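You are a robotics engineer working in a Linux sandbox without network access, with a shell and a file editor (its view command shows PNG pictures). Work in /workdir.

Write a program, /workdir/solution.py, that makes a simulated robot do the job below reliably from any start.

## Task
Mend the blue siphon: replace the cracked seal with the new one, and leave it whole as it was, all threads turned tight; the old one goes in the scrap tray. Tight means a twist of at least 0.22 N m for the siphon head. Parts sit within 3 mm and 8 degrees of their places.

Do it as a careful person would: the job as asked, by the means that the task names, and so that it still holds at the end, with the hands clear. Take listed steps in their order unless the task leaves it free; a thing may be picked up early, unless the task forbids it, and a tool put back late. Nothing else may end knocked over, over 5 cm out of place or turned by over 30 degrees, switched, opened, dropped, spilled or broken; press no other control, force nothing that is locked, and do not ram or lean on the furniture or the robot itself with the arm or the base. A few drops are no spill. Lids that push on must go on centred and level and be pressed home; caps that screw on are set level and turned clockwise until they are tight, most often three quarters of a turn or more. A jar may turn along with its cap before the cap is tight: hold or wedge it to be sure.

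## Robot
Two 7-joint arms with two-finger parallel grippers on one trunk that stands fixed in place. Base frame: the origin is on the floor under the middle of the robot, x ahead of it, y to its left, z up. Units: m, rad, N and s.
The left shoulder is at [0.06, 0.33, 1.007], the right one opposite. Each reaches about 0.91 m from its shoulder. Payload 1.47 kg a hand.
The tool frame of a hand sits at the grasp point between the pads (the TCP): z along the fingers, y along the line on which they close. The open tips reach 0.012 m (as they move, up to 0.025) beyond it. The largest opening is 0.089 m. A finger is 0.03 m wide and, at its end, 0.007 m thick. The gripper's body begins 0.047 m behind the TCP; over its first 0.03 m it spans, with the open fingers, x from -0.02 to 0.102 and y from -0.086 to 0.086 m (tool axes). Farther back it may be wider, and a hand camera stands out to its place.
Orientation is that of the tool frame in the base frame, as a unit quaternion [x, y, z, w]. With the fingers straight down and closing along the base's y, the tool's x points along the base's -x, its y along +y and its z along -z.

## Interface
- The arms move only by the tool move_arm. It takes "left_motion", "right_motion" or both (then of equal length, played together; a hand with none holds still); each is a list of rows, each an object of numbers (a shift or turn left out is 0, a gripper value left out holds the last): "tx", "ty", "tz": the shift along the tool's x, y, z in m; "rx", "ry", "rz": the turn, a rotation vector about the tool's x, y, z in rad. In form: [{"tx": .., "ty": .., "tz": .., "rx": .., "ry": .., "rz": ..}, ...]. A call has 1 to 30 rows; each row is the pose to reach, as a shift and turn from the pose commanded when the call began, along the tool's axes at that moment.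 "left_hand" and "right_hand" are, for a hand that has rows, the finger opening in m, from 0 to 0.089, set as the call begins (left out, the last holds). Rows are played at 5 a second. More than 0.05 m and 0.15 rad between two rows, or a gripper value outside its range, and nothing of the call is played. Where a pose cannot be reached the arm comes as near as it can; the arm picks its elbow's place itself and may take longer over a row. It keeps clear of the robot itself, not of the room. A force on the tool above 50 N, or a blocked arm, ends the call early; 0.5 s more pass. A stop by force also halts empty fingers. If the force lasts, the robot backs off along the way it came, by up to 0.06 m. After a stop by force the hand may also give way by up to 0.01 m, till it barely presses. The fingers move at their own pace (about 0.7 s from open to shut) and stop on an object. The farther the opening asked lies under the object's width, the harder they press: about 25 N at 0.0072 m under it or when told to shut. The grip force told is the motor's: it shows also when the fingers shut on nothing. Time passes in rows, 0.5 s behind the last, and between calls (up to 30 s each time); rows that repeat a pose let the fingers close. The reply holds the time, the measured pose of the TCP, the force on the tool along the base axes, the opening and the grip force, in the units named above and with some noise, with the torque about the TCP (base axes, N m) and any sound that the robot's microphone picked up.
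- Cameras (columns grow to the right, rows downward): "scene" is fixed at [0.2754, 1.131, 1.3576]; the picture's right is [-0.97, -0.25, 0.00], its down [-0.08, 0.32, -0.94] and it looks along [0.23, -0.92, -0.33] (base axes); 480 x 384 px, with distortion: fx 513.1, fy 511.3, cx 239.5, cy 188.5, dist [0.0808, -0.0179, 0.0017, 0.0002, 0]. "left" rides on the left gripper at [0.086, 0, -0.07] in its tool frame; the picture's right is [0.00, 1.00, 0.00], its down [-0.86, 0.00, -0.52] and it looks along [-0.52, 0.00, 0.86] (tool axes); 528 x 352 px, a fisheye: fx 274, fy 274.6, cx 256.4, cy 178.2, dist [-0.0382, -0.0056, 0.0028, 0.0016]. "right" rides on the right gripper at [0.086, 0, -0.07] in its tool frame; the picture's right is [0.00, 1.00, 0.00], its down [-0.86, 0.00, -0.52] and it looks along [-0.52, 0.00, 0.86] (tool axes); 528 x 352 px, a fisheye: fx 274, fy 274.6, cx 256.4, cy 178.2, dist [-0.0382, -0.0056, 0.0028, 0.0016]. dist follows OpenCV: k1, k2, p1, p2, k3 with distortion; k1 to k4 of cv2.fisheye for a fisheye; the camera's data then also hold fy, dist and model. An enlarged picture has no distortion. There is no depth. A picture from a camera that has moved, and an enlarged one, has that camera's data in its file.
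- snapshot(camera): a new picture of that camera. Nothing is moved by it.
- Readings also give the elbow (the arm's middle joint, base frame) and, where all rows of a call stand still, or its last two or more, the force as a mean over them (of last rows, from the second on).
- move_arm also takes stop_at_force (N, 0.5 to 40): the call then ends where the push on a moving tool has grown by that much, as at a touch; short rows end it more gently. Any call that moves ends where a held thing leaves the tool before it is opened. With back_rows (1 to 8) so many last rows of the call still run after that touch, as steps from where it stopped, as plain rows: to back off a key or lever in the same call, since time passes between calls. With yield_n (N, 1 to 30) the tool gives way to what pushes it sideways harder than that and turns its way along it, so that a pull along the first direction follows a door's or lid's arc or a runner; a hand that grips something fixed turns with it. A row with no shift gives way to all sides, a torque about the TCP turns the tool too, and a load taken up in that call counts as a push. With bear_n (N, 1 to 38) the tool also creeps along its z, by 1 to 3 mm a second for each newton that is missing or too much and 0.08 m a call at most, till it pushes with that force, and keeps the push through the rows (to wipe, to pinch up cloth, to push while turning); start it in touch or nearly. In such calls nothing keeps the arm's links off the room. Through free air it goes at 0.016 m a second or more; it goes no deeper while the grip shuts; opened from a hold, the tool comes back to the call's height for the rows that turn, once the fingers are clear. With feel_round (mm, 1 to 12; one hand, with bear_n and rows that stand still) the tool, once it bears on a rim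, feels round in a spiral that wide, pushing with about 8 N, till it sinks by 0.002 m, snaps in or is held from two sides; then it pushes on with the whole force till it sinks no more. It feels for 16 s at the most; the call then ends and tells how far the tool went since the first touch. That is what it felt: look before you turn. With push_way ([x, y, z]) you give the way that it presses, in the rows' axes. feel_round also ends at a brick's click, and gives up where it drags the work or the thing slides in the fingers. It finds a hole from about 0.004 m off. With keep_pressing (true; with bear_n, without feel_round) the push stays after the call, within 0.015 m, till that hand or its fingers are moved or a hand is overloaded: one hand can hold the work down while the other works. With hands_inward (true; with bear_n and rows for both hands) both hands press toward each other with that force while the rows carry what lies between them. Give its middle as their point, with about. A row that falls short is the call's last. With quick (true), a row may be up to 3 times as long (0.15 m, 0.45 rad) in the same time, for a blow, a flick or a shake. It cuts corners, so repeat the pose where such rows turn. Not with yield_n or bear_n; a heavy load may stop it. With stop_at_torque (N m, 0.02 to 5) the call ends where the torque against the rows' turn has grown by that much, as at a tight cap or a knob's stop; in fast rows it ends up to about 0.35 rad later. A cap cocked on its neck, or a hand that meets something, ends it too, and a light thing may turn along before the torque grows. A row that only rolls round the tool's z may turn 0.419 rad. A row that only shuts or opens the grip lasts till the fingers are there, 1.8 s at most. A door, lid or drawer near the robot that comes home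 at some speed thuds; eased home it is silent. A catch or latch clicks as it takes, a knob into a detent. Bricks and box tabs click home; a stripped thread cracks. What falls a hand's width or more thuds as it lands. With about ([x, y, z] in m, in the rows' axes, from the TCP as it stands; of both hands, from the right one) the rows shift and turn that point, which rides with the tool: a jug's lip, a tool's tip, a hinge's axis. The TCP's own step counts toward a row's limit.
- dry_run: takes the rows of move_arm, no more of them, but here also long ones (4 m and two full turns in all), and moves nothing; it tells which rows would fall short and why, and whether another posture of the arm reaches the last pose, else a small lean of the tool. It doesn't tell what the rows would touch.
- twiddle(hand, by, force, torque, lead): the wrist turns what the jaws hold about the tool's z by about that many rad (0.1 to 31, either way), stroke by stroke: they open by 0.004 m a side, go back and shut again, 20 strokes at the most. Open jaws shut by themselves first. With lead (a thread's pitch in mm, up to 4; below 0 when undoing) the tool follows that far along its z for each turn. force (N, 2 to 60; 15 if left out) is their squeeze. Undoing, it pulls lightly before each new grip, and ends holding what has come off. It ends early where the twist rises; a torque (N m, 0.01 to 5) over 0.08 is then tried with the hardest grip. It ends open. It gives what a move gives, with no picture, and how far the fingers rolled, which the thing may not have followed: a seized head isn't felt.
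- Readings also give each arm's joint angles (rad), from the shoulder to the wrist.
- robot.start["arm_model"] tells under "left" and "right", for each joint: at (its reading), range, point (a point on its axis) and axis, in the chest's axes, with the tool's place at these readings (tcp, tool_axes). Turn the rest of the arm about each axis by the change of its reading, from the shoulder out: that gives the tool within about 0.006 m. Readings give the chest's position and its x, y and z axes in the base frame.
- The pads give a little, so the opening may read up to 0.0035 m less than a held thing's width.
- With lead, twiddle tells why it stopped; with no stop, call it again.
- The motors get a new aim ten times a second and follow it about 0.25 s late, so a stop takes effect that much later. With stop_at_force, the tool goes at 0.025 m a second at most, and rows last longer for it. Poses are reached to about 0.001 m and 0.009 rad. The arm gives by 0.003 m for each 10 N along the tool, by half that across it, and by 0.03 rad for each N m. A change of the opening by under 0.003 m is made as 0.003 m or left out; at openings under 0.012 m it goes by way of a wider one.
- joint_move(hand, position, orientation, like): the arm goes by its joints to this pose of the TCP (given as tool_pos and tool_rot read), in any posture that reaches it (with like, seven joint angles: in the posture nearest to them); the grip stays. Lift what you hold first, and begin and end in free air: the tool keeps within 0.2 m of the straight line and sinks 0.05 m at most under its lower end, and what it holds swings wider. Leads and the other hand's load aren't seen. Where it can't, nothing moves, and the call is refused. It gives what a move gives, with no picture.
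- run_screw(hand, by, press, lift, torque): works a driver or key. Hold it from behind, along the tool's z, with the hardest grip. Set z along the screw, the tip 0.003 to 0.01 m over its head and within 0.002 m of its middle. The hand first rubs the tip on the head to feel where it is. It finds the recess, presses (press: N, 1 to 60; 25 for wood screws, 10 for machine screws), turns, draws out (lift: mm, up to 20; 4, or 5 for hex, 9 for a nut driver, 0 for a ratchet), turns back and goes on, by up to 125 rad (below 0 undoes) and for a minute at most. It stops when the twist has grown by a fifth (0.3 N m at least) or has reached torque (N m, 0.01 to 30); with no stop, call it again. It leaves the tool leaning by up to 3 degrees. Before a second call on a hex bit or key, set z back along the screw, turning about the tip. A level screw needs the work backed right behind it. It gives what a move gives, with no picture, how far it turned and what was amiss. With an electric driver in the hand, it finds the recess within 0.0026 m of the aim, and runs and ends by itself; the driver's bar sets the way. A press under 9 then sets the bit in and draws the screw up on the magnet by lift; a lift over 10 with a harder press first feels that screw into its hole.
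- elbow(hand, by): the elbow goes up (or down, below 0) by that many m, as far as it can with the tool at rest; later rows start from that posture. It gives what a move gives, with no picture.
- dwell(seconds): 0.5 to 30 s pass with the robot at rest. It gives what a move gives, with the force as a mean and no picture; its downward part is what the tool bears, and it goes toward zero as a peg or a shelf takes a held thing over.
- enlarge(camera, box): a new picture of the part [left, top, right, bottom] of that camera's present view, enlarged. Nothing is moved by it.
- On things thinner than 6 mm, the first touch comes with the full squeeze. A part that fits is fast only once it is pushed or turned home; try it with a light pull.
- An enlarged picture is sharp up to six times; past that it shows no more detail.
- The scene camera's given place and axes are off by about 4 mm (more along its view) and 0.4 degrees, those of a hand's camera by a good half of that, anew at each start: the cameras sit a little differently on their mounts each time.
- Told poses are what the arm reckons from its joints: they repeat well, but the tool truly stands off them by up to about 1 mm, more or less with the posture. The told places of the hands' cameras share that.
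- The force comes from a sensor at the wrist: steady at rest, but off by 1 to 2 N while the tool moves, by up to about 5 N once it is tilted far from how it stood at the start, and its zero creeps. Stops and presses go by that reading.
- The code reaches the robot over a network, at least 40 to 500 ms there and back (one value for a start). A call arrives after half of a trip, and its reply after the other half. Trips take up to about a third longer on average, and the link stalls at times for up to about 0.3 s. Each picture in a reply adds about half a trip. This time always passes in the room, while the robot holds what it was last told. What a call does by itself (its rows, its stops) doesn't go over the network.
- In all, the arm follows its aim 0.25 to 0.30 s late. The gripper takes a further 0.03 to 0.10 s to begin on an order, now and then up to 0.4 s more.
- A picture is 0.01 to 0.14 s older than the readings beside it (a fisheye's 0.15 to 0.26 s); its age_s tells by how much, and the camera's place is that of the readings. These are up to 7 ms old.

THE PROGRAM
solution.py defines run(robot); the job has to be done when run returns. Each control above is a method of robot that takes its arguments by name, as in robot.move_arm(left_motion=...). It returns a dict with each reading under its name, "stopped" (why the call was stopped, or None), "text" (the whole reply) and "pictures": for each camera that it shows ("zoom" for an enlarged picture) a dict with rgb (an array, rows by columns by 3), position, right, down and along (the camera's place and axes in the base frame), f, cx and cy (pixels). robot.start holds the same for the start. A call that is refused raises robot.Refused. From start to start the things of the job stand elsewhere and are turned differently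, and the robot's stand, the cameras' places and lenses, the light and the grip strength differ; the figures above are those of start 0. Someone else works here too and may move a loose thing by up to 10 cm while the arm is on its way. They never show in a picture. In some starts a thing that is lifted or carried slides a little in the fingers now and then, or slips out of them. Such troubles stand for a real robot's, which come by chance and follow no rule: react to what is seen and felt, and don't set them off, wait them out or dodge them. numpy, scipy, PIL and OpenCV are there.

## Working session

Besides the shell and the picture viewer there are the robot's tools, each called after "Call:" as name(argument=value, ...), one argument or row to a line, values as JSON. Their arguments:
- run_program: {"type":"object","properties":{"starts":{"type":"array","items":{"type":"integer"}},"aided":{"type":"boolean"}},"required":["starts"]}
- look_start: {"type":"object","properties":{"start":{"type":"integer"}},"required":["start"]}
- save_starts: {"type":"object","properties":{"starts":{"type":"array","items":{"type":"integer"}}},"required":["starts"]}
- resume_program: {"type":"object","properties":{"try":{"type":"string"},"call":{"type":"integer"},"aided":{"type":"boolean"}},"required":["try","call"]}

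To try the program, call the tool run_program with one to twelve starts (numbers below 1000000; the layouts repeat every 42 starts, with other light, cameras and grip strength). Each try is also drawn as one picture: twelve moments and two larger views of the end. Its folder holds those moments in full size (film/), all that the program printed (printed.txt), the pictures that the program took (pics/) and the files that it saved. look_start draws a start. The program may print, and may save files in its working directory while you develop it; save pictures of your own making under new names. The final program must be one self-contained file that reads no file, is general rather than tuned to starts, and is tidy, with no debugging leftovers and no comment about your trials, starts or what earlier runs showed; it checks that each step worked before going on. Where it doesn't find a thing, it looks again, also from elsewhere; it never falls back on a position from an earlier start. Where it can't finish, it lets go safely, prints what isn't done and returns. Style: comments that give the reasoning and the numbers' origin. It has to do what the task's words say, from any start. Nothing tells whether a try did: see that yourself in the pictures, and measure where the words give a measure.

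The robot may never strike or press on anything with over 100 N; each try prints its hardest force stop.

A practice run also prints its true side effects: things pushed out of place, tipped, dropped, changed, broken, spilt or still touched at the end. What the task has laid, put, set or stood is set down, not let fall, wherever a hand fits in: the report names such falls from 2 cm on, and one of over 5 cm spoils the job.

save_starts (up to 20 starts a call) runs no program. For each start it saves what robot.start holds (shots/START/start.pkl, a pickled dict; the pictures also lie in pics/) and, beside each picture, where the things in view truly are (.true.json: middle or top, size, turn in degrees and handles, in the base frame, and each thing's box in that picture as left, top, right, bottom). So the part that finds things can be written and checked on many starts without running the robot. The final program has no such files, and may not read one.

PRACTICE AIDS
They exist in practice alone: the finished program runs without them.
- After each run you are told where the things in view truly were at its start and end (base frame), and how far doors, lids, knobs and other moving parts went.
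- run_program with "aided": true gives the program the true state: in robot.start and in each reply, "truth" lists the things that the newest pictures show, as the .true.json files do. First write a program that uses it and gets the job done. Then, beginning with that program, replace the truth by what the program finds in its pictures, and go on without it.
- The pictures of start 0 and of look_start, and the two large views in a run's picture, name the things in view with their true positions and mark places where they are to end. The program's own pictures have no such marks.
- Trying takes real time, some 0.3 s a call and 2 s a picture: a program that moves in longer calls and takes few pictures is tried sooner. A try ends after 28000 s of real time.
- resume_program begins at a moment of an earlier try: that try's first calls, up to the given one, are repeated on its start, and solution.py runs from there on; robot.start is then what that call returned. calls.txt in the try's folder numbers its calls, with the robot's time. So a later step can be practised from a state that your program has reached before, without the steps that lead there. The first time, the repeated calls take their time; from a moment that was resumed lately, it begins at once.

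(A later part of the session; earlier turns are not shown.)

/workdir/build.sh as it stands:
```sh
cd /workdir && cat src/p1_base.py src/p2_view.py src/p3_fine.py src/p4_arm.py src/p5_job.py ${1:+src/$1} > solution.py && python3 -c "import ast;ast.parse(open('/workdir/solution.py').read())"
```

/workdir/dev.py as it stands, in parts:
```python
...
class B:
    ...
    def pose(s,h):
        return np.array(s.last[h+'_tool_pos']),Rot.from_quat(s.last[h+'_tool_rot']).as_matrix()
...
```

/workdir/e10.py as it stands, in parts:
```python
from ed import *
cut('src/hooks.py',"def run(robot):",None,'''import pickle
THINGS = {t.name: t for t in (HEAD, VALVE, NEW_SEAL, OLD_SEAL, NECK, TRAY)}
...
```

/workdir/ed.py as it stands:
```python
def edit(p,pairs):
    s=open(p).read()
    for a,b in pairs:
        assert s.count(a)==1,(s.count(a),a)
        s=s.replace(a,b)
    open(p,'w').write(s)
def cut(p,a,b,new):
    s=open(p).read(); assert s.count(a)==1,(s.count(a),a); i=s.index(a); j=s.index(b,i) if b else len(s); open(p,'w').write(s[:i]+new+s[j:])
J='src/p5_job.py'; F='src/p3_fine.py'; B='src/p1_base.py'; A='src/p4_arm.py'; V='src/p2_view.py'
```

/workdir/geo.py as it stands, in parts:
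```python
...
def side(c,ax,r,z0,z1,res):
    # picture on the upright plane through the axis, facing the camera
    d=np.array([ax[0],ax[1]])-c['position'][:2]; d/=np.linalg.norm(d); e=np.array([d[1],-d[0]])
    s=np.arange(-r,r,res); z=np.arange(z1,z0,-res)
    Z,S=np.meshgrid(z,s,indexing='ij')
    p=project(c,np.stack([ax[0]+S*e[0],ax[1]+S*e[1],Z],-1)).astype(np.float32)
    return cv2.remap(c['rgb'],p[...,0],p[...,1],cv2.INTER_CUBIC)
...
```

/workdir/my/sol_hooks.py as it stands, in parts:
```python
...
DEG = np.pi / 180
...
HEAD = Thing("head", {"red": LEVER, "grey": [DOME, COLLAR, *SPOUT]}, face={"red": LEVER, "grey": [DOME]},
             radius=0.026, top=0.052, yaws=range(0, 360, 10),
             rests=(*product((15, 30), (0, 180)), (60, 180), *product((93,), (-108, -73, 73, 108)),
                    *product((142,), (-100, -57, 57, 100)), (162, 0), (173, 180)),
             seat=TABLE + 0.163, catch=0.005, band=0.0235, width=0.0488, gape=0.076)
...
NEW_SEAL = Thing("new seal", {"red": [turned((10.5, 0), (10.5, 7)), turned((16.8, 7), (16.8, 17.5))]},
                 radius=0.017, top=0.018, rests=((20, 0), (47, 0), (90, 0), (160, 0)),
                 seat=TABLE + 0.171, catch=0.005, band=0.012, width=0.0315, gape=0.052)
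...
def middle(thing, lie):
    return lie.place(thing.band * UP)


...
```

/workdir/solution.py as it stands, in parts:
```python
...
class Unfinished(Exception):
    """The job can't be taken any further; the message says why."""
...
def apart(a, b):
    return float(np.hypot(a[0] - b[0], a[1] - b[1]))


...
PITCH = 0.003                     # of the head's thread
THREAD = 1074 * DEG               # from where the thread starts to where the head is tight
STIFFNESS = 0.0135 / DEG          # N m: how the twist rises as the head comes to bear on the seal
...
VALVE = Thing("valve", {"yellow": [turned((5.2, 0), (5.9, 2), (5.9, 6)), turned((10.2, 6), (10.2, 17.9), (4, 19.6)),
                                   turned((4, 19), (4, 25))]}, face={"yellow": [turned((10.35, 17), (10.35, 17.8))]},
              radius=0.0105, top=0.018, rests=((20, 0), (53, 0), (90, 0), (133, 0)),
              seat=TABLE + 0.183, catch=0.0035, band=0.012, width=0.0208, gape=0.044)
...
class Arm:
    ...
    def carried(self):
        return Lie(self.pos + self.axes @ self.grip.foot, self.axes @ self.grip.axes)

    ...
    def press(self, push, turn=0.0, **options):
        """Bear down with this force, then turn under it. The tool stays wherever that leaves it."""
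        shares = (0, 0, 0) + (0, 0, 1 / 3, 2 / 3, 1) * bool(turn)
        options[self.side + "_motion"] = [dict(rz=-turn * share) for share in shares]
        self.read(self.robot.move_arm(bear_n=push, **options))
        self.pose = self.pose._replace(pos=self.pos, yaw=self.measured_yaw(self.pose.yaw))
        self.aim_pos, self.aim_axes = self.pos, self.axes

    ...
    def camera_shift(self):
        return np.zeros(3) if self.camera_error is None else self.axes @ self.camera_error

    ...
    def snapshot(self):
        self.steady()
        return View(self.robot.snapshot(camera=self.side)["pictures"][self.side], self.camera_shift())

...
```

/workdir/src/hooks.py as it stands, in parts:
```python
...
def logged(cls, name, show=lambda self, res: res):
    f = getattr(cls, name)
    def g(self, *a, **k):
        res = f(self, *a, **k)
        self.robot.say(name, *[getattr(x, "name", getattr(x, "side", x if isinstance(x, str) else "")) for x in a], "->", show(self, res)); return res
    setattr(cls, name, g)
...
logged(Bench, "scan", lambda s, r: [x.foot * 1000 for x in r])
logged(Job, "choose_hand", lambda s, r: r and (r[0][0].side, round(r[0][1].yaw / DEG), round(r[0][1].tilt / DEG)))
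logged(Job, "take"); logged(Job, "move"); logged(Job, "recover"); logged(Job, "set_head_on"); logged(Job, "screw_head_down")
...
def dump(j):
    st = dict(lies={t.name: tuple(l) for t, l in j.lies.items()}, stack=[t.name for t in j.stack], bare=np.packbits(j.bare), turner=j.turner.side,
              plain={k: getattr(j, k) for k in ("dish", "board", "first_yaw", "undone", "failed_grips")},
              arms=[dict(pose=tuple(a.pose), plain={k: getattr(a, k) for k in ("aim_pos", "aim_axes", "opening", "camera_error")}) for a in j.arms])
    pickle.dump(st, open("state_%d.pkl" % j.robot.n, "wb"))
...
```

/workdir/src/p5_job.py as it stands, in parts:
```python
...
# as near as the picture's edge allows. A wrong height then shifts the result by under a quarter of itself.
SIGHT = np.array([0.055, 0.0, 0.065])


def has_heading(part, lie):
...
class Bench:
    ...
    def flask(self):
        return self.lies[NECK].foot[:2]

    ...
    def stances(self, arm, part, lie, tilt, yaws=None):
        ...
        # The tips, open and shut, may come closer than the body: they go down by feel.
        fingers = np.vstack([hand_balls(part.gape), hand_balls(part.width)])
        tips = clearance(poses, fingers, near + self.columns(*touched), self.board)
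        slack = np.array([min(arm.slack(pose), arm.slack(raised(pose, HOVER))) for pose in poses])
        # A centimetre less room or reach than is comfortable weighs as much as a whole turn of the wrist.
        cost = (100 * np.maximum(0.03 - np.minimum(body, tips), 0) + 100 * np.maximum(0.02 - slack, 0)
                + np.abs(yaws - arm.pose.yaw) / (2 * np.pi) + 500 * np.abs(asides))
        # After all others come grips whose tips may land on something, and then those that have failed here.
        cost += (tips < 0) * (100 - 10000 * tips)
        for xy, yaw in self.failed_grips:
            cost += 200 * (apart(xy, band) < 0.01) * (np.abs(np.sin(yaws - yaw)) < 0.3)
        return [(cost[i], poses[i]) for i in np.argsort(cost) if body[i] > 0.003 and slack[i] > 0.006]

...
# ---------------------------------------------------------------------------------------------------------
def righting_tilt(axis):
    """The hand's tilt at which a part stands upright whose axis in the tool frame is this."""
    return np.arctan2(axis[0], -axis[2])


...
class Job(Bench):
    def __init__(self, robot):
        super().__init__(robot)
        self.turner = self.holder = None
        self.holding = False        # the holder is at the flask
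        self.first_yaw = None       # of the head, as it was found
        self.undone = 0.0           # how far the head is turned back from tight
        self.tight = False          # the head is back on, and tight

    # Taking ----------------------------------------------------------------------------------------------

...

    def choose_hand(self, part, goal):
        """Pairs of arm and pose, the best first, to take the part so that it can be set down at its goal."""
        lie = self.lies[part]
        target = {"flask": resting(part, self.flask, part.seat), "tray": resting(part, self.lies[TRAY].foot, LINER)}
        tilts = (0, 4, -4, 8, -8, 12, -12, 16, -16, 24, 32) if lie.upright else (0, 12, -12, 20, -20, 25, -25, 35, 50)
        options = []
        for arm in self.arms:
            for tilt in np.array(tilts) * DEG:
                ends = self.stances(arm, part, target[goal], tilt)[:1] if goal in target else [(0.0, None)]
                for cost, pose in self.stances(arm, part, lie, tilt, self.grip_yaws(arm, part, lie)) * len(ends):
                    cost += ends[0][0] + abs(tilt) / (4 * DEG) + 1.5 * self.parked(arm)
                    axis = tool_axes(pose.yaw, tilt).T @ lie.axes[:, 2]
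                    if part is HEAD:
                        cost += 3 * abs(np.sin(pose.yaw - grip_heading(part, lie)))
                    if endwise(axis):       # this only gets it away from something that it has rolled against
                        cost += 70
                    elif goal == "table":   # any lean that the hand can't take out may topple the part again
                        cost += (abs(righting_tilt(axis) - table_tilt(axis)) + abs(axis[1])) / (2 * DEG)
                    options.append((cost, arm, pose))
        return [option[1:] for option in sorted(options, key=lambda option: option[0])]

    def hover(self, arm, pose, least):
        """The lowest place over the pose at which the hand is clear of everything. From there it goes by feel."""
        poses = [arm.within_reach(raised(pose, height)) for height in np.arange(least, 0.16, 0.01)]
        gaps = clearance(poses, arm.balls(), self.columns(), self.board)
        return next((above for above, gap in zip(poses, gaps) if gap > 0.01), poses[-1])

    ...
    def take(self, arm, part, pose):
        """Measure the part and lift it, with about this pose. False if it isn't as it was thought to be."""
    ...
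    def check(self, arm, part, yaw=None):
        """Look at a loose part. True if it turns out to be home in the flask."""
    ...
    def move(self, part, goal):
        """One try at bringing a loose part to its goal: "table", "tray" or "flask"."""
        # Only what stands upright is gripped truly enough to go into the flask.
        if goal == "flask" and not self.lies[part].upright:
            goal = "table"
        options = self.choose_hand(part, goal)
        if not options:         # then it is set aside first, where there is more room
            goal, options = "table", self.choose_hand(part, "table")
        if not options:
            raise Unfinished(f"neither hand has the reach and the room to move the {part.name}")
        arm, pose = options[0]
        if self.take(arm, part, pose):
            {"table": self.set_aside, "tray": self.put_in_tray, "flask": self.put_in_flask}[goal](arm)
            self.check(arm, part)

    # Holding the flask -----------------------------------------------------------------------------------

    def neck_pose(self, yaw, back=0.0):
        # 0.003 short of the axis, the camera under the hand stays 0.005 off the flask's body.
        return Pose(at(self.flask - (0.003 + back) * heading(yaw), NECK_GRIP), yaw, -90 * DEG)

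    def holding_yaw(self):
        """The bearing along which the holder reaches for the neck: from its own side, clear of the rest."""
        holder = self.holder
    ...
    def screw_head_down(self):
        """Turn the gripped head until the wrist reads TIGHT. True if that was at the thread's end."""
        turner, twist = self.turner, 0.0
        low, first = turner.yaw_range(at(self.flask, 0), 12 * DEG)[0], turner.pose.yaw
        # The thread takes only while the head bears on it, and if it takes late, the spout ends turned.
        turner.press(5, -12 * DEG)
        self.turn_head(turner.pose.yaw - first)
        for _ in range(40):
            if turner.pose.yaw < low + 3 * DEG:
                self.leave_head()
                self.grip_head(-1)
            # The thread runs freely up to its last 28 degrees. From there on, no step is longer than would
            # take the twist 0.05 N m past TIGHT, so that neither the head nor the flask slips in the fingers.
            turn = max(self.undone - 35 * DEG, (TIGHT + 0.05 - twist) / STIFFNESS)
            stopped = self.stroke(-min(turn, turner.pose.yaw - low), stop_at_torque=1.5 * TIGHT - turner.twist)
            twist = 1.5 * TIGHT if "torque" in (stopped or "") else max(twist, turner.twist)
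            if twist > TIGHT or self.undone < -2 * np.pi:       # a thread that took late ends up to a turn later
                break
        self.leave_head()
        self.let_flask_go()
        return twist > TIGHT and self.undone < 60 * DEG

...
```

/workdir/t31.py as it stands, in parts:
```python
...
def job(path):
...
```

```bash
cd /workdir && cat t34.py | head -70; cat t37.py | head -40; ls runs/075_start177/*.pkl
```

```text
# kinematic mock: does a fallen or moved part get back to where it can be used?
import os; os.environ['OMP_NUM_THREADS']='1'
from t31 import *
import sys,collections,time
from multiprocessing import Pool
rng=None
class Done(Exception): pass
def put(arm,pose): arm.pose=pose; arm.pos=pose.pos; arm.axes=tool_axes(pose.yaw,pose.tilt)
def take(self,arm,part,pose):
    if sys._getframe(1).f_code.co_name=='set_head_on': raise Done
    o=self.other(arm); put(o,self.rest_pose(o))
    put(arm,pose); arm.hold(part,self.lies.pop(part)); self.trace.append(f'{arm.side[0]}{pose.tilt/DEG:.0f}'); return True
def lower(self,arm,pose): put(arm,pose); return 0.
def let_go(self,arm,floor):
    part,lie=arm.load,arm.carried(); arm.load=None; ax=lie.axes[:,2]; lean=np.arccos(min(ax[2],1))/DEG; xy=middle(part,lie)[:2]
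    if lean<(30 if part is HEAD else 21): self.lies[part]=resting(part,xy+rng.normal(0,.003,2)*(lean>5),TABLE,yaw_of(lie.axes))
    else:
        rests=[r for r in part.rests if r[0]>40 and (part,r[0])!=(VALVE,53) and r[0]!=60]
        r=min(rests,key=lambda r:abs(r[0]-lean)+rng.random())
        self.lies[part]=resting(part,xy+rng.normal(0,.006,2),TABLE,bearing(ax)+rng.normal(0,6*DEG),r[0]*DEG,r[1]*DEG)
    self.trace.append(f'>{lean:.0f}')
def put_in_flask(self,arm): raise Done
Job.take=take; Job.lower=lower; Job.let_go=let_go; Job.check=lambda *a:False; Job.put_in_flask=put_in_flask
def one(d):
    global rng
    path=None
    for p in sorted(glob.glob(d+'/state_*.pkl'),key=lambda p:int(p.split('_')[-1][:-4])):
        k=job(p)
        if k.stack==[NECK,NEW_SEAL] and k.lies[VALVE].upright and k.lies[HEAD].upright: path=p; break
    if path is None: return []
    out=[]; r0=np.random.default_rng(int(d.split('start')[1]))
    for name,part in (('valve',VALVE),('valve',VALVE),('seal',NEW_SEAL),('head',HEAD),('moved',HEAD),('moved',HEAD),('moved',HEAD)):
        j=job(path); j.trace=[]; j.failed_grips=[]
        spot=j.dish if part is NEW_SEAL else j.lies[part].foot[:2]
        if part is NEW_SEAL: j.stack=[NECK]
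        if part is HEAD: j.stack=[NECK,NEW_SEAL,VALVE]; j.lies[VALVE]=resting(VALVE,j.flask,VALVE.seat)
        for _ in range(500):
            xy=spot+(r0.uniform(.07,.1)*heading(r0.uniform(0,7)) if name=='moved' else r0.normal(0,.04,2))
            rad=.045 if part is HEAD else part.radius
            if j.on_table(xy,.003) and inland(j.bare)[np.linalg.norm(FIELD-xy,axis=-1)<.004].min()>rad and xy[0]<j.board-rad and not any(apart(xy,c.xy)<c.radius*(.8 if c.radius>.05 else 1)+rad for c in j.columns('table','others',part) if c.bottom<TABLE+.015): break
        rests=[(0,0)] if name=='moved' else [r for r in part.rests if r[0]>40 and r[0]!=60]+[(90,0)]*3*(part is VALVE)
        r=rests[r0.integers(len(rests))]; j.lies[part]=resting(part,xy,TABLE,r0.uniform(0,7),r[0]*DEG,r[1]*DEG)
        rng=np.random.default_rng(1); res='loop'; t=time.time()
        try:
            for n in range(7):
                j.set_head_on() if part is HEAD else j.move(part,'flask')
        except Done: res=n
        except Unfinished as e: res=str(e)[:14]
        out.append((name,res,d[5:],r[0],np.round(xy*1000).tolist(),' '.join(j.trace),round(time.time()-t,1)))
    return out
if __name__=='__main__':
    D=sorted(glob.glob(sys.argv[1]))
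    with Pool() as P: R=sum(P.map(one,D),[])
    for name in ('valve','seal','head','moved'):
        print(name,dict(collections.Counter(r[1] for r in R if r[0]==name)),'tmax',max(r[-1] for r in R if r[0]==name))
        for r in [r for r in R if r[0]==name and (isinstance(r[1],str) or r[1]>3)][:10]: print('   ',*r[1:])
from t31 import *
import time
for d in ('runs/072_start1025','runs/073_start1033','runs/073_start1028'):
    p=sorted(glob.glob(d+'/state_*.pkl'),key=lambda p:int(p.split('_')[-1][:-4]))[-1]
    j=job(p); j.failed_grips=[]; j.clutter[VALVE]=[]; lie=j.lies[VALVE]; print(d,j.board,middle(VALVE,lie)*1000,lie.axes[:,2]*100)
    t=time.time(); o=j.choose_hand(VALVE,'table'); print(len(o),time.time()-t)
    for arm,p in o[:4]:
        aside=(p.pos-grip_pose(VALVE,lie,p.yaw,p.tilt).pos)[:2]@heading(p.yaw)
        print('  ',arm.side,round(p.yaw/DEG),round(p.tilt/DEG),round(aside*1000),'slack',round(arm.slack(p)*1000),'tips',clearance([p],hand_balls(.044),j.columns(VALVE,'table'),j.board)*1000)
runs/075_start177/state_0.pkl
runs/075_start177/state_126.pkl
runs/075_start177/state_148.pkl
runs/075_start177/state_177.pkl
runs/075_start177/state_188.pkl
runs/075_start177/state_205.pkl
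runs/075_start177/state_240.pkl
runs/075_start177/state_254.pkl
runs/075_start177/state_272.pkl
runs/075_start177/state_286.pkl
runs/075_start177/state_298.pkl
runs/075_start177/state_312.pkl
runs/075_start177/state_324.pkl
runs/075_start177/state_340.pkl
runs/075_start177/state_351.pkl
runs/075_start177/state_370.pkl
runs/075_start177/state_401.pkl
runs/075_start177/state_426.pkl
runs/075_start177/state_436.pkl
runs/075_start177/state_459.pkl
```

```bash
cd /workdir && cat t31.py | head -30; cp -r src old/src_v5e; awk '$1>=177 && $1<=300' runs/075_start177/moves.txt | grep -E "stopped|n4 " | cut -c1-120,200-330 | head -40; ls runs/075_start177/pics | head -70 | grep png | tr '\n' ' '
```

```text
import pickle,glob,json,numpy as np
from solution import *
class R: pass
def job(path):
    st=pickle.load(open(path,'rb')); r=R(); r.start=pickle.load(open(sorted(glob.glob('shots/*'))[0]+'/start.pkl','rb')); j=Job(r)
    j.lies = {THINGS[n]: Lie(*l) for n, l in st["lies"].items()}; j.stack = [THINGS[n] for n in st["stack"]]
    j.bare = np.unpackbits(st["bare"])[:FIELD.shape[0] * FIELD.shape[1]].reshape(FIELD.shape[:2]) > 0
    j.__dict__.update(st["plain"])
    for a, s in zip(j.arms, st["arms"]): a.pose = Pose(*s["pose"]); a.__dict__.update(s["plain"])
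    j.turner, j.holder = j.arms if st["turner"] == "left" else j.arms[::-1]
    r.say=lambda *a:None; r.n=0
    return j
if __name__=='__main__':
    j=job('runs/067_start151/state_206.pkl'); lie=j.lies[VALVE]; print(j.board,j.flask,j.lies[HEAD].foot,yaw_of(j.lies[HEAD].axes)/DEG)
    for arm in j.arms:
        for yaw in j.grip_yaws(arm,VALVE,lie):
            for tilt in (-25,-12,0,12,25,40):
                p=grip_pose(VALVE,lie,yaw,tilt*DEG); b=hand_balls(VALVE.gape,tips=False); cols=j.columns(VALVE)
                g=np.array([[clearance([p],b[i:i+1],[c],j.board)[0] for c in cols] for i in range(len(b))])
                i,k=np.unravel_index(g.argmin(),g.shape)
                print(arm.side,round(yaw/DEG),tilt,'gap %.0f'%(g.min()*1000),'ball',b[i]*1000,'col',cols[k].xy*1000,round(cols[k].radius*1000),round(cols[k].top*1000),'slack %.0f'%(arm.slack(p)*1000))
178 t353.3 l n4 [0.5488, -0.0777, 0.8271] yaw -95.4 tilt -0.2 F[0.2, 0.1, -0.7] T[-0.01, 0.02, 0.0] w0.0522 0.0 q[0.602,
187 t369.0 l n9 [0.4032, -0.1611, 0.8084] yaw 34.4 tilt 32.2 F[1.2, -0.2, -0.6] T[0.01, 0.17, -0.06] w0.0522 0.1 q[0.012d in row 9 (left hand): the force on the tool changed by as much as was asked; the commanded pose now lies on the row's line, as fa
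188 t370.4 l n4 [0.4031, -0.163, 0.842] yaw 34.0 tilt 31.7 F[1.2, -0.5, -0.9] T[0.01, 0.2, -0.08] w0.0522 0.1 q[0.01, 1.
204 t388.4 l n5 [0.3918, -0.166, 0.783] yaw 3.8 tilt 32.1 F[1.3, -0.6, -1.0] T[0.07, 0.23, -0.06] w0.0514 0.0 q[0.278, 1ow 5 (left hand): the force on the tool changed by as much as was asked; the commanded pose now lies on the row's line, as far alon
212 t408.5 r n4 [0.311, -0.3998, 1.1511] yaw 55.0 tilt -0.1 F[-0.4, 0.2, -0.8] T[-0.02, -0.06, 0.01] w0.0522 0.0 q[-0.50
239 t445.3 r n9 [0.3745, -0.1594, 0.8079] yaw 157.0 tilt -4.1 F[-0.5, -0.1, -0.7] T[0.01, -0.06, -0.01] w0.0522 0.1 q[-0pped in row 9 (right hand): the force on the tool changed by as much as was asked; the commanded pose now lies on the row's line, a
253 t469.2 l n9 [0.3831, -0.1539, 0.8091] yaw 22.7 tilt 32.0 F[1.2, -0.9, -0.7] T[0.07, 0.19, -0.11] w0.0514 0.1 q[0.456n row 9 (left hand): the force on the tool changed by as much as was asked; the commanded pose now lies on the row's line, as far a
254 t470.8 l n4 [0.383, -0.155, 0.8412] yaw 22.7 tilt 32.4 F[1.0, -0.8, -0.7] T[0.07, 0.17, -0.11] w0.0514 0.0 q[0.447, 
271 t498.2 r n5 [0.3708, -0.1671, 0.7911] yaw 178.6 tilt -0.0 F[-0.4, 0.3, -1.1] T[-0.04, -0.06, 0.0] w0.0525 0.1 q[-0.4ped in row 4 (right hand): the force on the tool changed by as much as was asked; the commanded pose now lies on the row's line, as
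285 t522.0 l n9 [0.3727, -0.1677, 0.8143] yaw 122.1 tilt -4.0 F[0.1, -1.1, -1.3] T[0.18, 0.01, -0.01] w0.0514 0.1 q[0.64 in row 7 (left hand): the force on the tool changed by as much as was asked; the commanded pose now lies on the row's line, as far
297 t540.0 r n9 [0.3709, -0.1675, 0.8182] yaw 47.7 tilt -4.0 F[-0.2, 0.7, 1.2] T[0.02, -0.02, -0.03] w0.0525 0.7 q[-0.90d in row 7 (right hand): the force on the tool changed by as much as was asked; the commanded pose now lies on the row's line, as f
000_left.png 000_right.png 000_scene.png 007_zoom.png 012_zoom.png 017_zoom.png 021_zoom.png 027_zoom.png 035_zoom.png 049_zoom.png 065_zoom.png 081_zoom.png 096_zoom.png 111_zoom.png 139_zoom.png 143_zoom.png 147_zoom.png 151_zoom.png 155_zoom.png 158_zoom.png 163_zoom.png 166_zoom.png 183_zoom.png 187_zoom.png 190_zoom.png 200_zoom.png 211_zoom.png 214_zoom.png 219_zoom.png 224_zoom.png 230_zoom.png 235_zoom.png 241_zoom.png 256_zoom.png 262_zoom.png 
```

```bash
cd /workdir && cat mont.py | head -20; python3 - <<'EOF'
from PIL import Image
fs=['151','158','166','230','241','262']
ims=[Image.open(f'runs/075_start177/pics/{f}_zoom.png').convert('RGB').resize((420,420)) for f in fs]
m=Image.new('RGB',(1260,840))
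for i,im in enumerate(ims): m.paste(im,(420*(i%3),420*(i//3)))
m.save('my/m177.png')
EOF
cat > t39.py <<'EOF'
from t31 import *
import inspect, textwrap, solution
src=textwrap.dedent(inspect.getsource(solution).split('    def choose_hand')[1].split('    def hover')[0].join(['    def ch','']))
src=src.replace('[option[1:] for option','[option for option'); exec(src,solution.__dict__)
for n in (177,188,205,240,254,272):
    j=job(f'runs/075_start177/state_{n}.pkl')
    for part,goal in ((NEW_SEAL,'flask'),(NEW_SEAL,'table'),(HEAD,'table')):
        o=solution.ch(j,part,goal)
        print(n,part.name,goal,len(o),[(round(c),a.side[0],round(p.yaw/DEG),round(p.tilt/DEG)) for c,a,p in o[:3]], middle(part,j.lies[part]).round(3)*1000)
EOF
python3 t39.py
```

```text
import sys,cv2,numpy as np
def mont(files,cols,out,scale=1.0,labels=None):
    ims=[cv2.imread(f) if isinstance(f,str) else f for f in files]
    h=max(i.shape[0] for i in ims); w=max(i.shape[1] for i in ims)
    rows=(len(ims)+cols-1)//cols
    M=np.zeros((rows*h,cols*w,3),np.uint8)
    for k,i in enumerate(ims):
        i=i.copy()
        if labels: cv2.putText(i,str(labels[k]),(4,18),0,0.6,(0,255,255),2)
        M[k//cols*h:k//cols*h+i.shape[0],k%cols*w:k%cols*w+i.shape[1]]=i
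    if scale!=1: M=cv2.resize(M,None,fx=scale,fy=scale,interpolation=cv2.INTER_AREA if scale<1 else cv2.INTER_CUBIC)
    cv2.imwrite(out,M)
if __name__=='__main__':
    out=sys.argv[1]; cols=int(sys.argv[2]); sc=float(sys.argv[3]); f=sys.argv[4:]
    mont(f,cols,out,sc,[x.split('/')[-1][:-4] for x in f])
177 new seal flask 705 [(221, 'l', 34, 32), (232, 'l', 34, 24), (241, 'l', 214, -16)] [ 396. -164.  756.]
177 new seal table 705 [(221, 'l', 34, 32), (232, 'l', 34, 24), (241, 'l', 214, -16)] [ 396. -164.  756.]
177 head table 25 [(21, 'l', 74, -25), (22, 'r', -286, -25), (22, 'l', 74, -20)] [ 358. -155.  770.]
188 new seal flask 701 [(245, 'l', 4, 32), (246, 'l', 14, 24), (255, 'l', 14, 32)] [ 394. -168.  756.]
188 new seal table 701 [(245, 'l', 4, 32), (246, 'l', 14, 24), (255, 'l', 14, 32)] [ 394. -168.  756.]
188 head table 25 [(20, 'l', 74, -25), (22, 'l', 74, -20), (22, 'r', -286, -25)] [ 358. -155.  770.]
205 new seal flask 705 [(294, 'r', -203, -4), (294, 'r', -23, 32), (294, 'r', -23, 4)] [ 380. -166.  756.]
205 new seal table 705 [(294, 'r', -203, -4), (294, 'r', -23, 32), (294, 'r', -23, 4)] [ 380. -166.  756.]
205 head table 25 [(21, 'l', 74, -25), (22, 'l', 74, -20), (22, 'r', -286, -25)] [ 358. -155.  770.]
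240 new seal flask 706 [(321, 'l', 23, 32), (333, 'l', 203, -8), (333, 'l', 23, 8)] [ 373. -159.  756.]
240 new seal table 706 [(321, 'l', 23, 32), (333, 'l', 203, -8), (333, 'l', 23, 8)] [ 373. -159.  756.]
240 head table 25 [(21, 'r', -286, -25), (22, 'r', -286, -20), (22, 'l', 74, -25)] [ 358. -155.  770.]
254 new seal flask 706 [(304, 'r', -181, 0), (305, 'r', -1, 0), (306, 'l', 3, 0)] [ 373. -159.  756.]
254 new seal table 706 [(304, 'r', -181, 0), (305, 'r', -1, 0), (306, 'l', 3, 0)] [ 373. -159.  756.]
254 head table 25 [(20, 'l', 74, -25), (22, 'l', 74, -20), (22, 'r', -286, -25)] [ 358. -155.  770.]
272 new seal flask 709 [(356, 'l', 122, -4), (358, 'l', 122, -8), (360, 'l', 122, 0)] [ 370. -167.  756.]
272 new seal table 709 [(356, 'l', 122, -4), (358, 'l', 122, -8), (360, 'l', 122, 0)] [ 370. -167.  756.]
272 head table 25 [(21, 'r', -286, -25), (22, 'r', -286, -20), (22, 'l', 74, -25)] [ 358. -155.  770.]
```

View /workdir/my/m177.png

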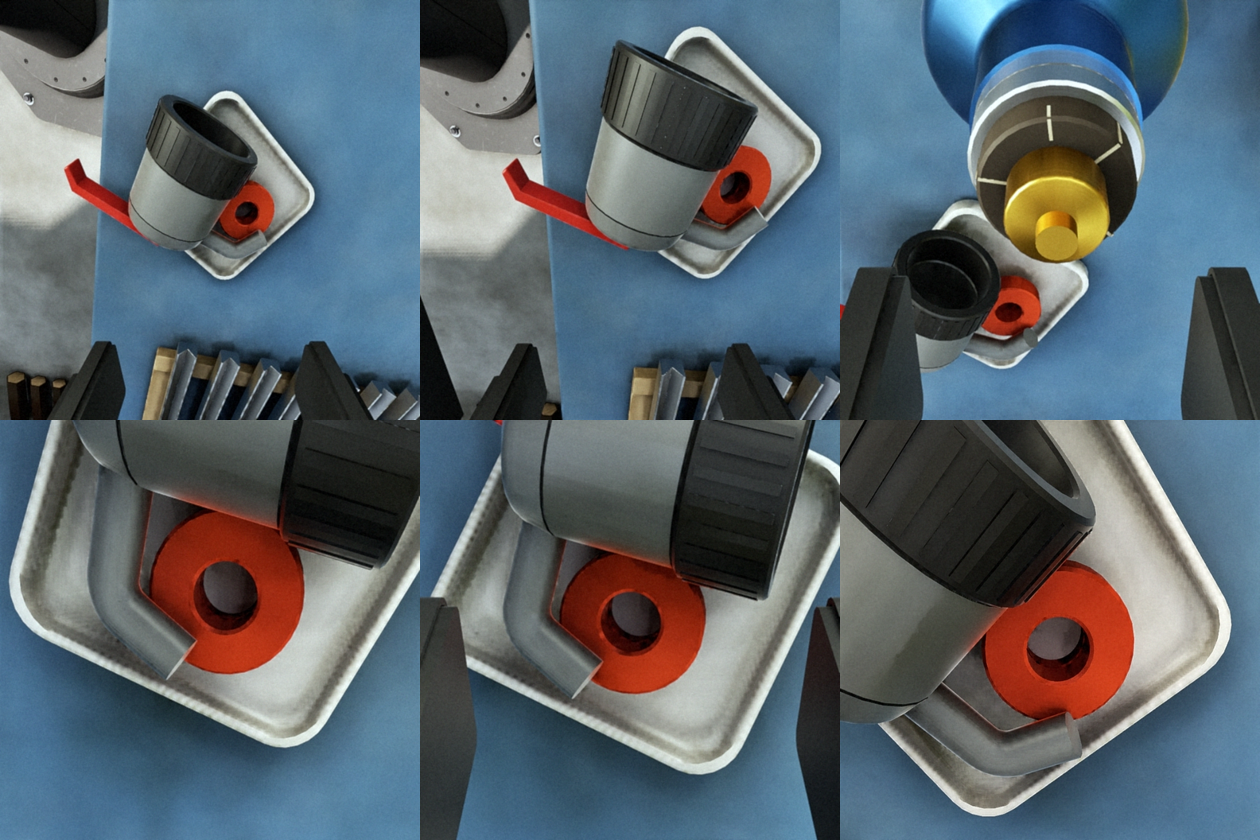

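```bash
cd /workdir && python3 - <<'EOF'
from ed import *
edit(J,[
('''def righting_tilt(axis):
    """The hand's tilt at which''','''Plan = namedtuple("Plan", "cost part goal arm pose")        # pose: with which the arm takes the part


def righting_tilt(axis):
    """The hand's tilt at which'''),
('''        self.tight = False          # the head is back on, and tight
''','''        self.tight = False          # the head is back on, and tight
        self.cleared = []           # parts that have been moved out of another's way
'''),
('''    def choose_hand(self, part, goal):
        """Pairs of arm and pose, the best first, to take the part so that it can be set down at its goal."""
''','''    def plans(self, part, goal):
        """The ways to take the part so that it can be set down at its goal."""
'''),
('''        options = []
        for arm in self.arms:
            for tilt in np.array(tilts) * DEG:''','''        plans = []
        for arm in self.arms:
            for tilt in np.array(tilts) * DEG:'''),
('''                    options.append((cost, arm, pose))
        return [option[1:] for option in sorted(options, key=lambda option: option[0])]
''','''                    plans.append(Plan(cost, part, goal, arm, pose))
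        return plans

    def best_plan(self, part, goal):
        """What to take next, and how, to get the part toward its goal."""
        # Only what stands upright is gripped truly enough to go into the flask.
        if goal == "flask" and not self.lies[part].upright:
            goal = "table"
        # If no grip serves the goal, the part is set aside first, where there is more room.
        plans = self.plans(part, goal) or self.plans(part, "table")
        # Rather than land on another part with a finger, the hand takes that one away.
        if all(plan.cost > BLOCKED for plan in plans):
            for other in (HEAD, VALVE, NEW_SEAL):
                if (other not in [part] + self.stack + self.cleared
                        and apart(middle(other, self.lies[other]), middle(part, self.lies[part])) < 0.1):
                    plans += [plan._replace(cost=plan.cost + BLOCKED) for plan in self.plans(other, "table")]
        if not plans:
            raise Unfinished(f"neither hand has the reach and the room to move the {part.name}")
        return min(plans, key=lambda plan: plan.cost)
'''),
('''        cost += (tips < 0) * (100 - 10000 * tips)
        for xy, yaw in self.failed_grips:
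            cost += 200 * (apart''','''        cost += (tips < 0) * (BLOCKED - 10000 * tips)
        for xy, yaw in self.failed_grips:
            cost += 2 * BLOCKED * (apart'''),
('''SIGHT = np.array([0.055, 0.0, 0.065])
''','''SIGHT = np.array([0.055, 0.0, 0.065])
BLOCKED = 100           # grips are ranked by a cost; only those that may land on something cost more than this
'''),
('''        turner.press(5, -12 * DEG)
''','''        turner.press(5)
        turner.press(5, -12 * DEG)
'''),
])
cut(J,'''        # Only what stands upright is gripped truly enough to go into the flask.
        if goal == "flask" and not self.lies[part].upright:
            goal = "table"
        options = self.choose_hand''','''    # Holding the flask''','''        plan = self.best_plan(part, goal)
        if self.take(plan.arm, plan.part, plan.pose):
            {"table": self.set_aside, "tray": self.put_in_tray, "flask": self.put_in_flask}[plan.goal](plan.arm)
            self.check(plan.arm, plan.part)
            if plan.part is not part:
                self.cleared.append(plan.part)
                self.check(plan.arm, part)

''')
edit(B,[('THREAD = 1074 * DEG','THREAD = 1076 * DEG')])
edit('src/hooks.py',[('''logged(Job, "choose_hand", lambda s, r: r and (r[0][0].side, round(r[0][1].yaw / DEG), round(r[0][1].tilt / DEG)))''',
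'''logged(Job, "best_plan", lambda s, r: (round(r.cost), r.part.name, r.goal, r.arm.side, round(r.pose.yaw / DEG), round(r.pose.tilt / DEG)))''')])
EOF
sed -n '/def move(self, part, goal)/,/Holding the flask/p' src/p5_job.py
cat > src/x_hand.py <<'EOF'

_hold = Job.hold_flask
def hold_flask(self, look_yaw=None):
    _hold(self, look_yaw)
    a = self.turner
    if a.load is HEAD:
        v = a.snapshot(); r = self.robot
        pickle.dump(dict(pic=v.picture, shift=a.camera_shift(), lie=tuple(a.carried()), pos=a.pos, axes=a.axes, truth=r.truth, fresh=r.fresh), open("hand_%d.pkl" % r.n, "wb"))
Job.hold_flask = hold_flask
EOF
sh build.sh hooks.py && python3 - <<'EOF'
from t31 import *
for n in (177,188,205):
    j=job(f'runs/075_start177/state_{n}.pkl'); p=j.best_plan(NEW_SEAL,'flask'); print(round(p.cost),p.part.name,p.goal,p.arm.side,p.pose)
EOF
python3 t34.py 'runs/075_start18[0-3]'; cat src/x_hand.py >> solution.py
```

```text
    def move(self, part, goal):
        """One try at bringing a loose part to its goal: "table", "tray" or "flask"."""
        plan = self.best_plan(part, goal)
        if self.take(plan.arm, plan.part, plan.pose):
            {"table": self.set_aside, "tray": self.put_in_tray, "flask": self.put_in_flask}[plan.goal](plan.arm)
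            self.check(plan.arm, plan.part)
            if plan.part is not part:
                self.cleared.append(plan.part)
                self.check(plan.arm, part)

    # Holding the flask -----------------------------------------------------------------------------------
121 head table left Pose(pos=array([ 0.4, -0.1,  0.8]), yaw=np.float64(1.2991369746449275), tilt=np.float64(-0.4363323129985824))
120 head table left Pose(pos=array([ 0.4, -0.1,  0.8]), yaw=np.float64(1.2991369746449275), tilt=np.float64(-0.4363323129985824))
121 head table left Pose(pos=array([ 0.4, -0.1,  0.8]), yaw=np.float64(1.2991369746449275), tilt=np.float64(-0.4363323129985824))
valve {2: 5, 1: 3} tmax 0.7
seal {2: 2, 1: 2} tmax 0.6
head {1: 3, 2: 1} tmax 0.1
moved {0: 12} tmax 0.0
```

```bash
cd /workdir && cat src/x_drop.py src/x_drop2.py
```

```text
# ======== experiment: let parts fall from carrying height ========
RNG, TODO = [], {}
_play = Arm.play
def play(self, poses, opening=None, **options):
    part = self.load
    if part and not options and part.name in TODO and len(poses) >= 4 and poses[-1].pos[2] > 0.93 and self.pose.pos[2] < 0.86 + 0.2 * (part is OLD_SEAL) and apart(poses[-1].pos, JOB[0].flask) > 0.06:
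        del TODO[part.name]
        k = int(RNG[0].integers(len(poses) // 2, len(poses)))
        _play(self, poses[:k])
        self.robot.say("=== drop", part.name, self.pos * 1000)
        try: _play(self, poses[k:], self.width + 0.003)
        except Dropped: raise
        self.fingers(self.width + 0.006)
        raise Dropped("let go")
    return _play(self, poses, opening, **options)
Arm.play = play
JOB = []
_survey = Bench.survey
def survey(self):
    JOB.append(self); RNG.append(np.random.default_rng(int(abs(self.robot.start["left_tool_pos"][0]) * 1e4)))
    TODO.update({n: 1 for n in ("head", "valve", "new seal", "cracked seal")}); _survey(self)
Bench.survey = survey
_recover = Job.recover
def recover(self):
    part = next(a.load for a in self.arms if a.load)
    try: _recover(self)
    finally:
        t = self.robot.truth.get(TRUE_NAME[part.name], {})
        l = self.lies.get(part)
        print("drop", part.name, self.robot.n, t.get("centre"), t.get("tilt"), "| seen", l and np.round(middle(part, l) * 1000), l and round(np.arccos(np.clip(l.axes[2, 2], -1, 1)) / DEG))
Job.recover = recover


# ======== experiment: let the valve fall at random points of its carries ========
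RNG, JOB, PLAN = [], [], dict(left=2, armed=None)
_play = Arm.play
def play(self, poses, opening=None, **options):
    part = self.load
    if part is VALVE and PLAN["armed"] is not None and not options and len(poses) >= 3:
        PLAN["armed"] -= len(poses)
        if PLAN["armed"] < 0:
            k = max(len(poses) + PLAN["armed"], 1); k = min(k, len(poses) - 1)
            PLAN["armed"] = None; PLAN["left"] -= 1
            _play(self, poses[:k])
            self.robot.say("=== drop", part.name, self.pos * 1000)
            _play(self, poses[k:k + 3], self.width + 0.003)
            self.fingers(self.width + 0.006)
            raise Dropped("let go")
    return _play(self, poses, opening, **options)
Arm.play = play
_lift = Job.lift
def lift(self, arm, part):
    up = self.lies[part].upright
    _lift(self, arm, part)
    PLAN["armed"] = int(RNG[0].integers(2, 14)) if part is VALVE and up and PLAN["left"] else None
Job.lift = lift
_survey = Bench.survey
def survey(self):
    JOB.append(self); RNG.append(np.random.default_rng(int(abs(self.robot.start["left_tool_pos"][0]) * 1e4))); _survey(self)
Bench.survey = survey
_recover = Job.recover
def recover(self):
    part = next(a.load for a in self.arms if a.load)
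    try: _recover(self)
    finally:
        t = self.robot.truth.get(TRUE_NAME[part.name], {})
        l = self.lies.get(part)
        print("drop", part.name, self.robot.n, t.get("centre"), t.get("tilt"), "| seen", l and np.round(middle(part, l) * 1000), l and round(np.arccos(np.clip(l.axes[2, 2], -1, 1)) / DEG))
Job.recover = recover
def set_head_on(self):
    print("VALVE HOME", self.robot.n); self.tight = True
Job.set_head_on = set_head_on
```

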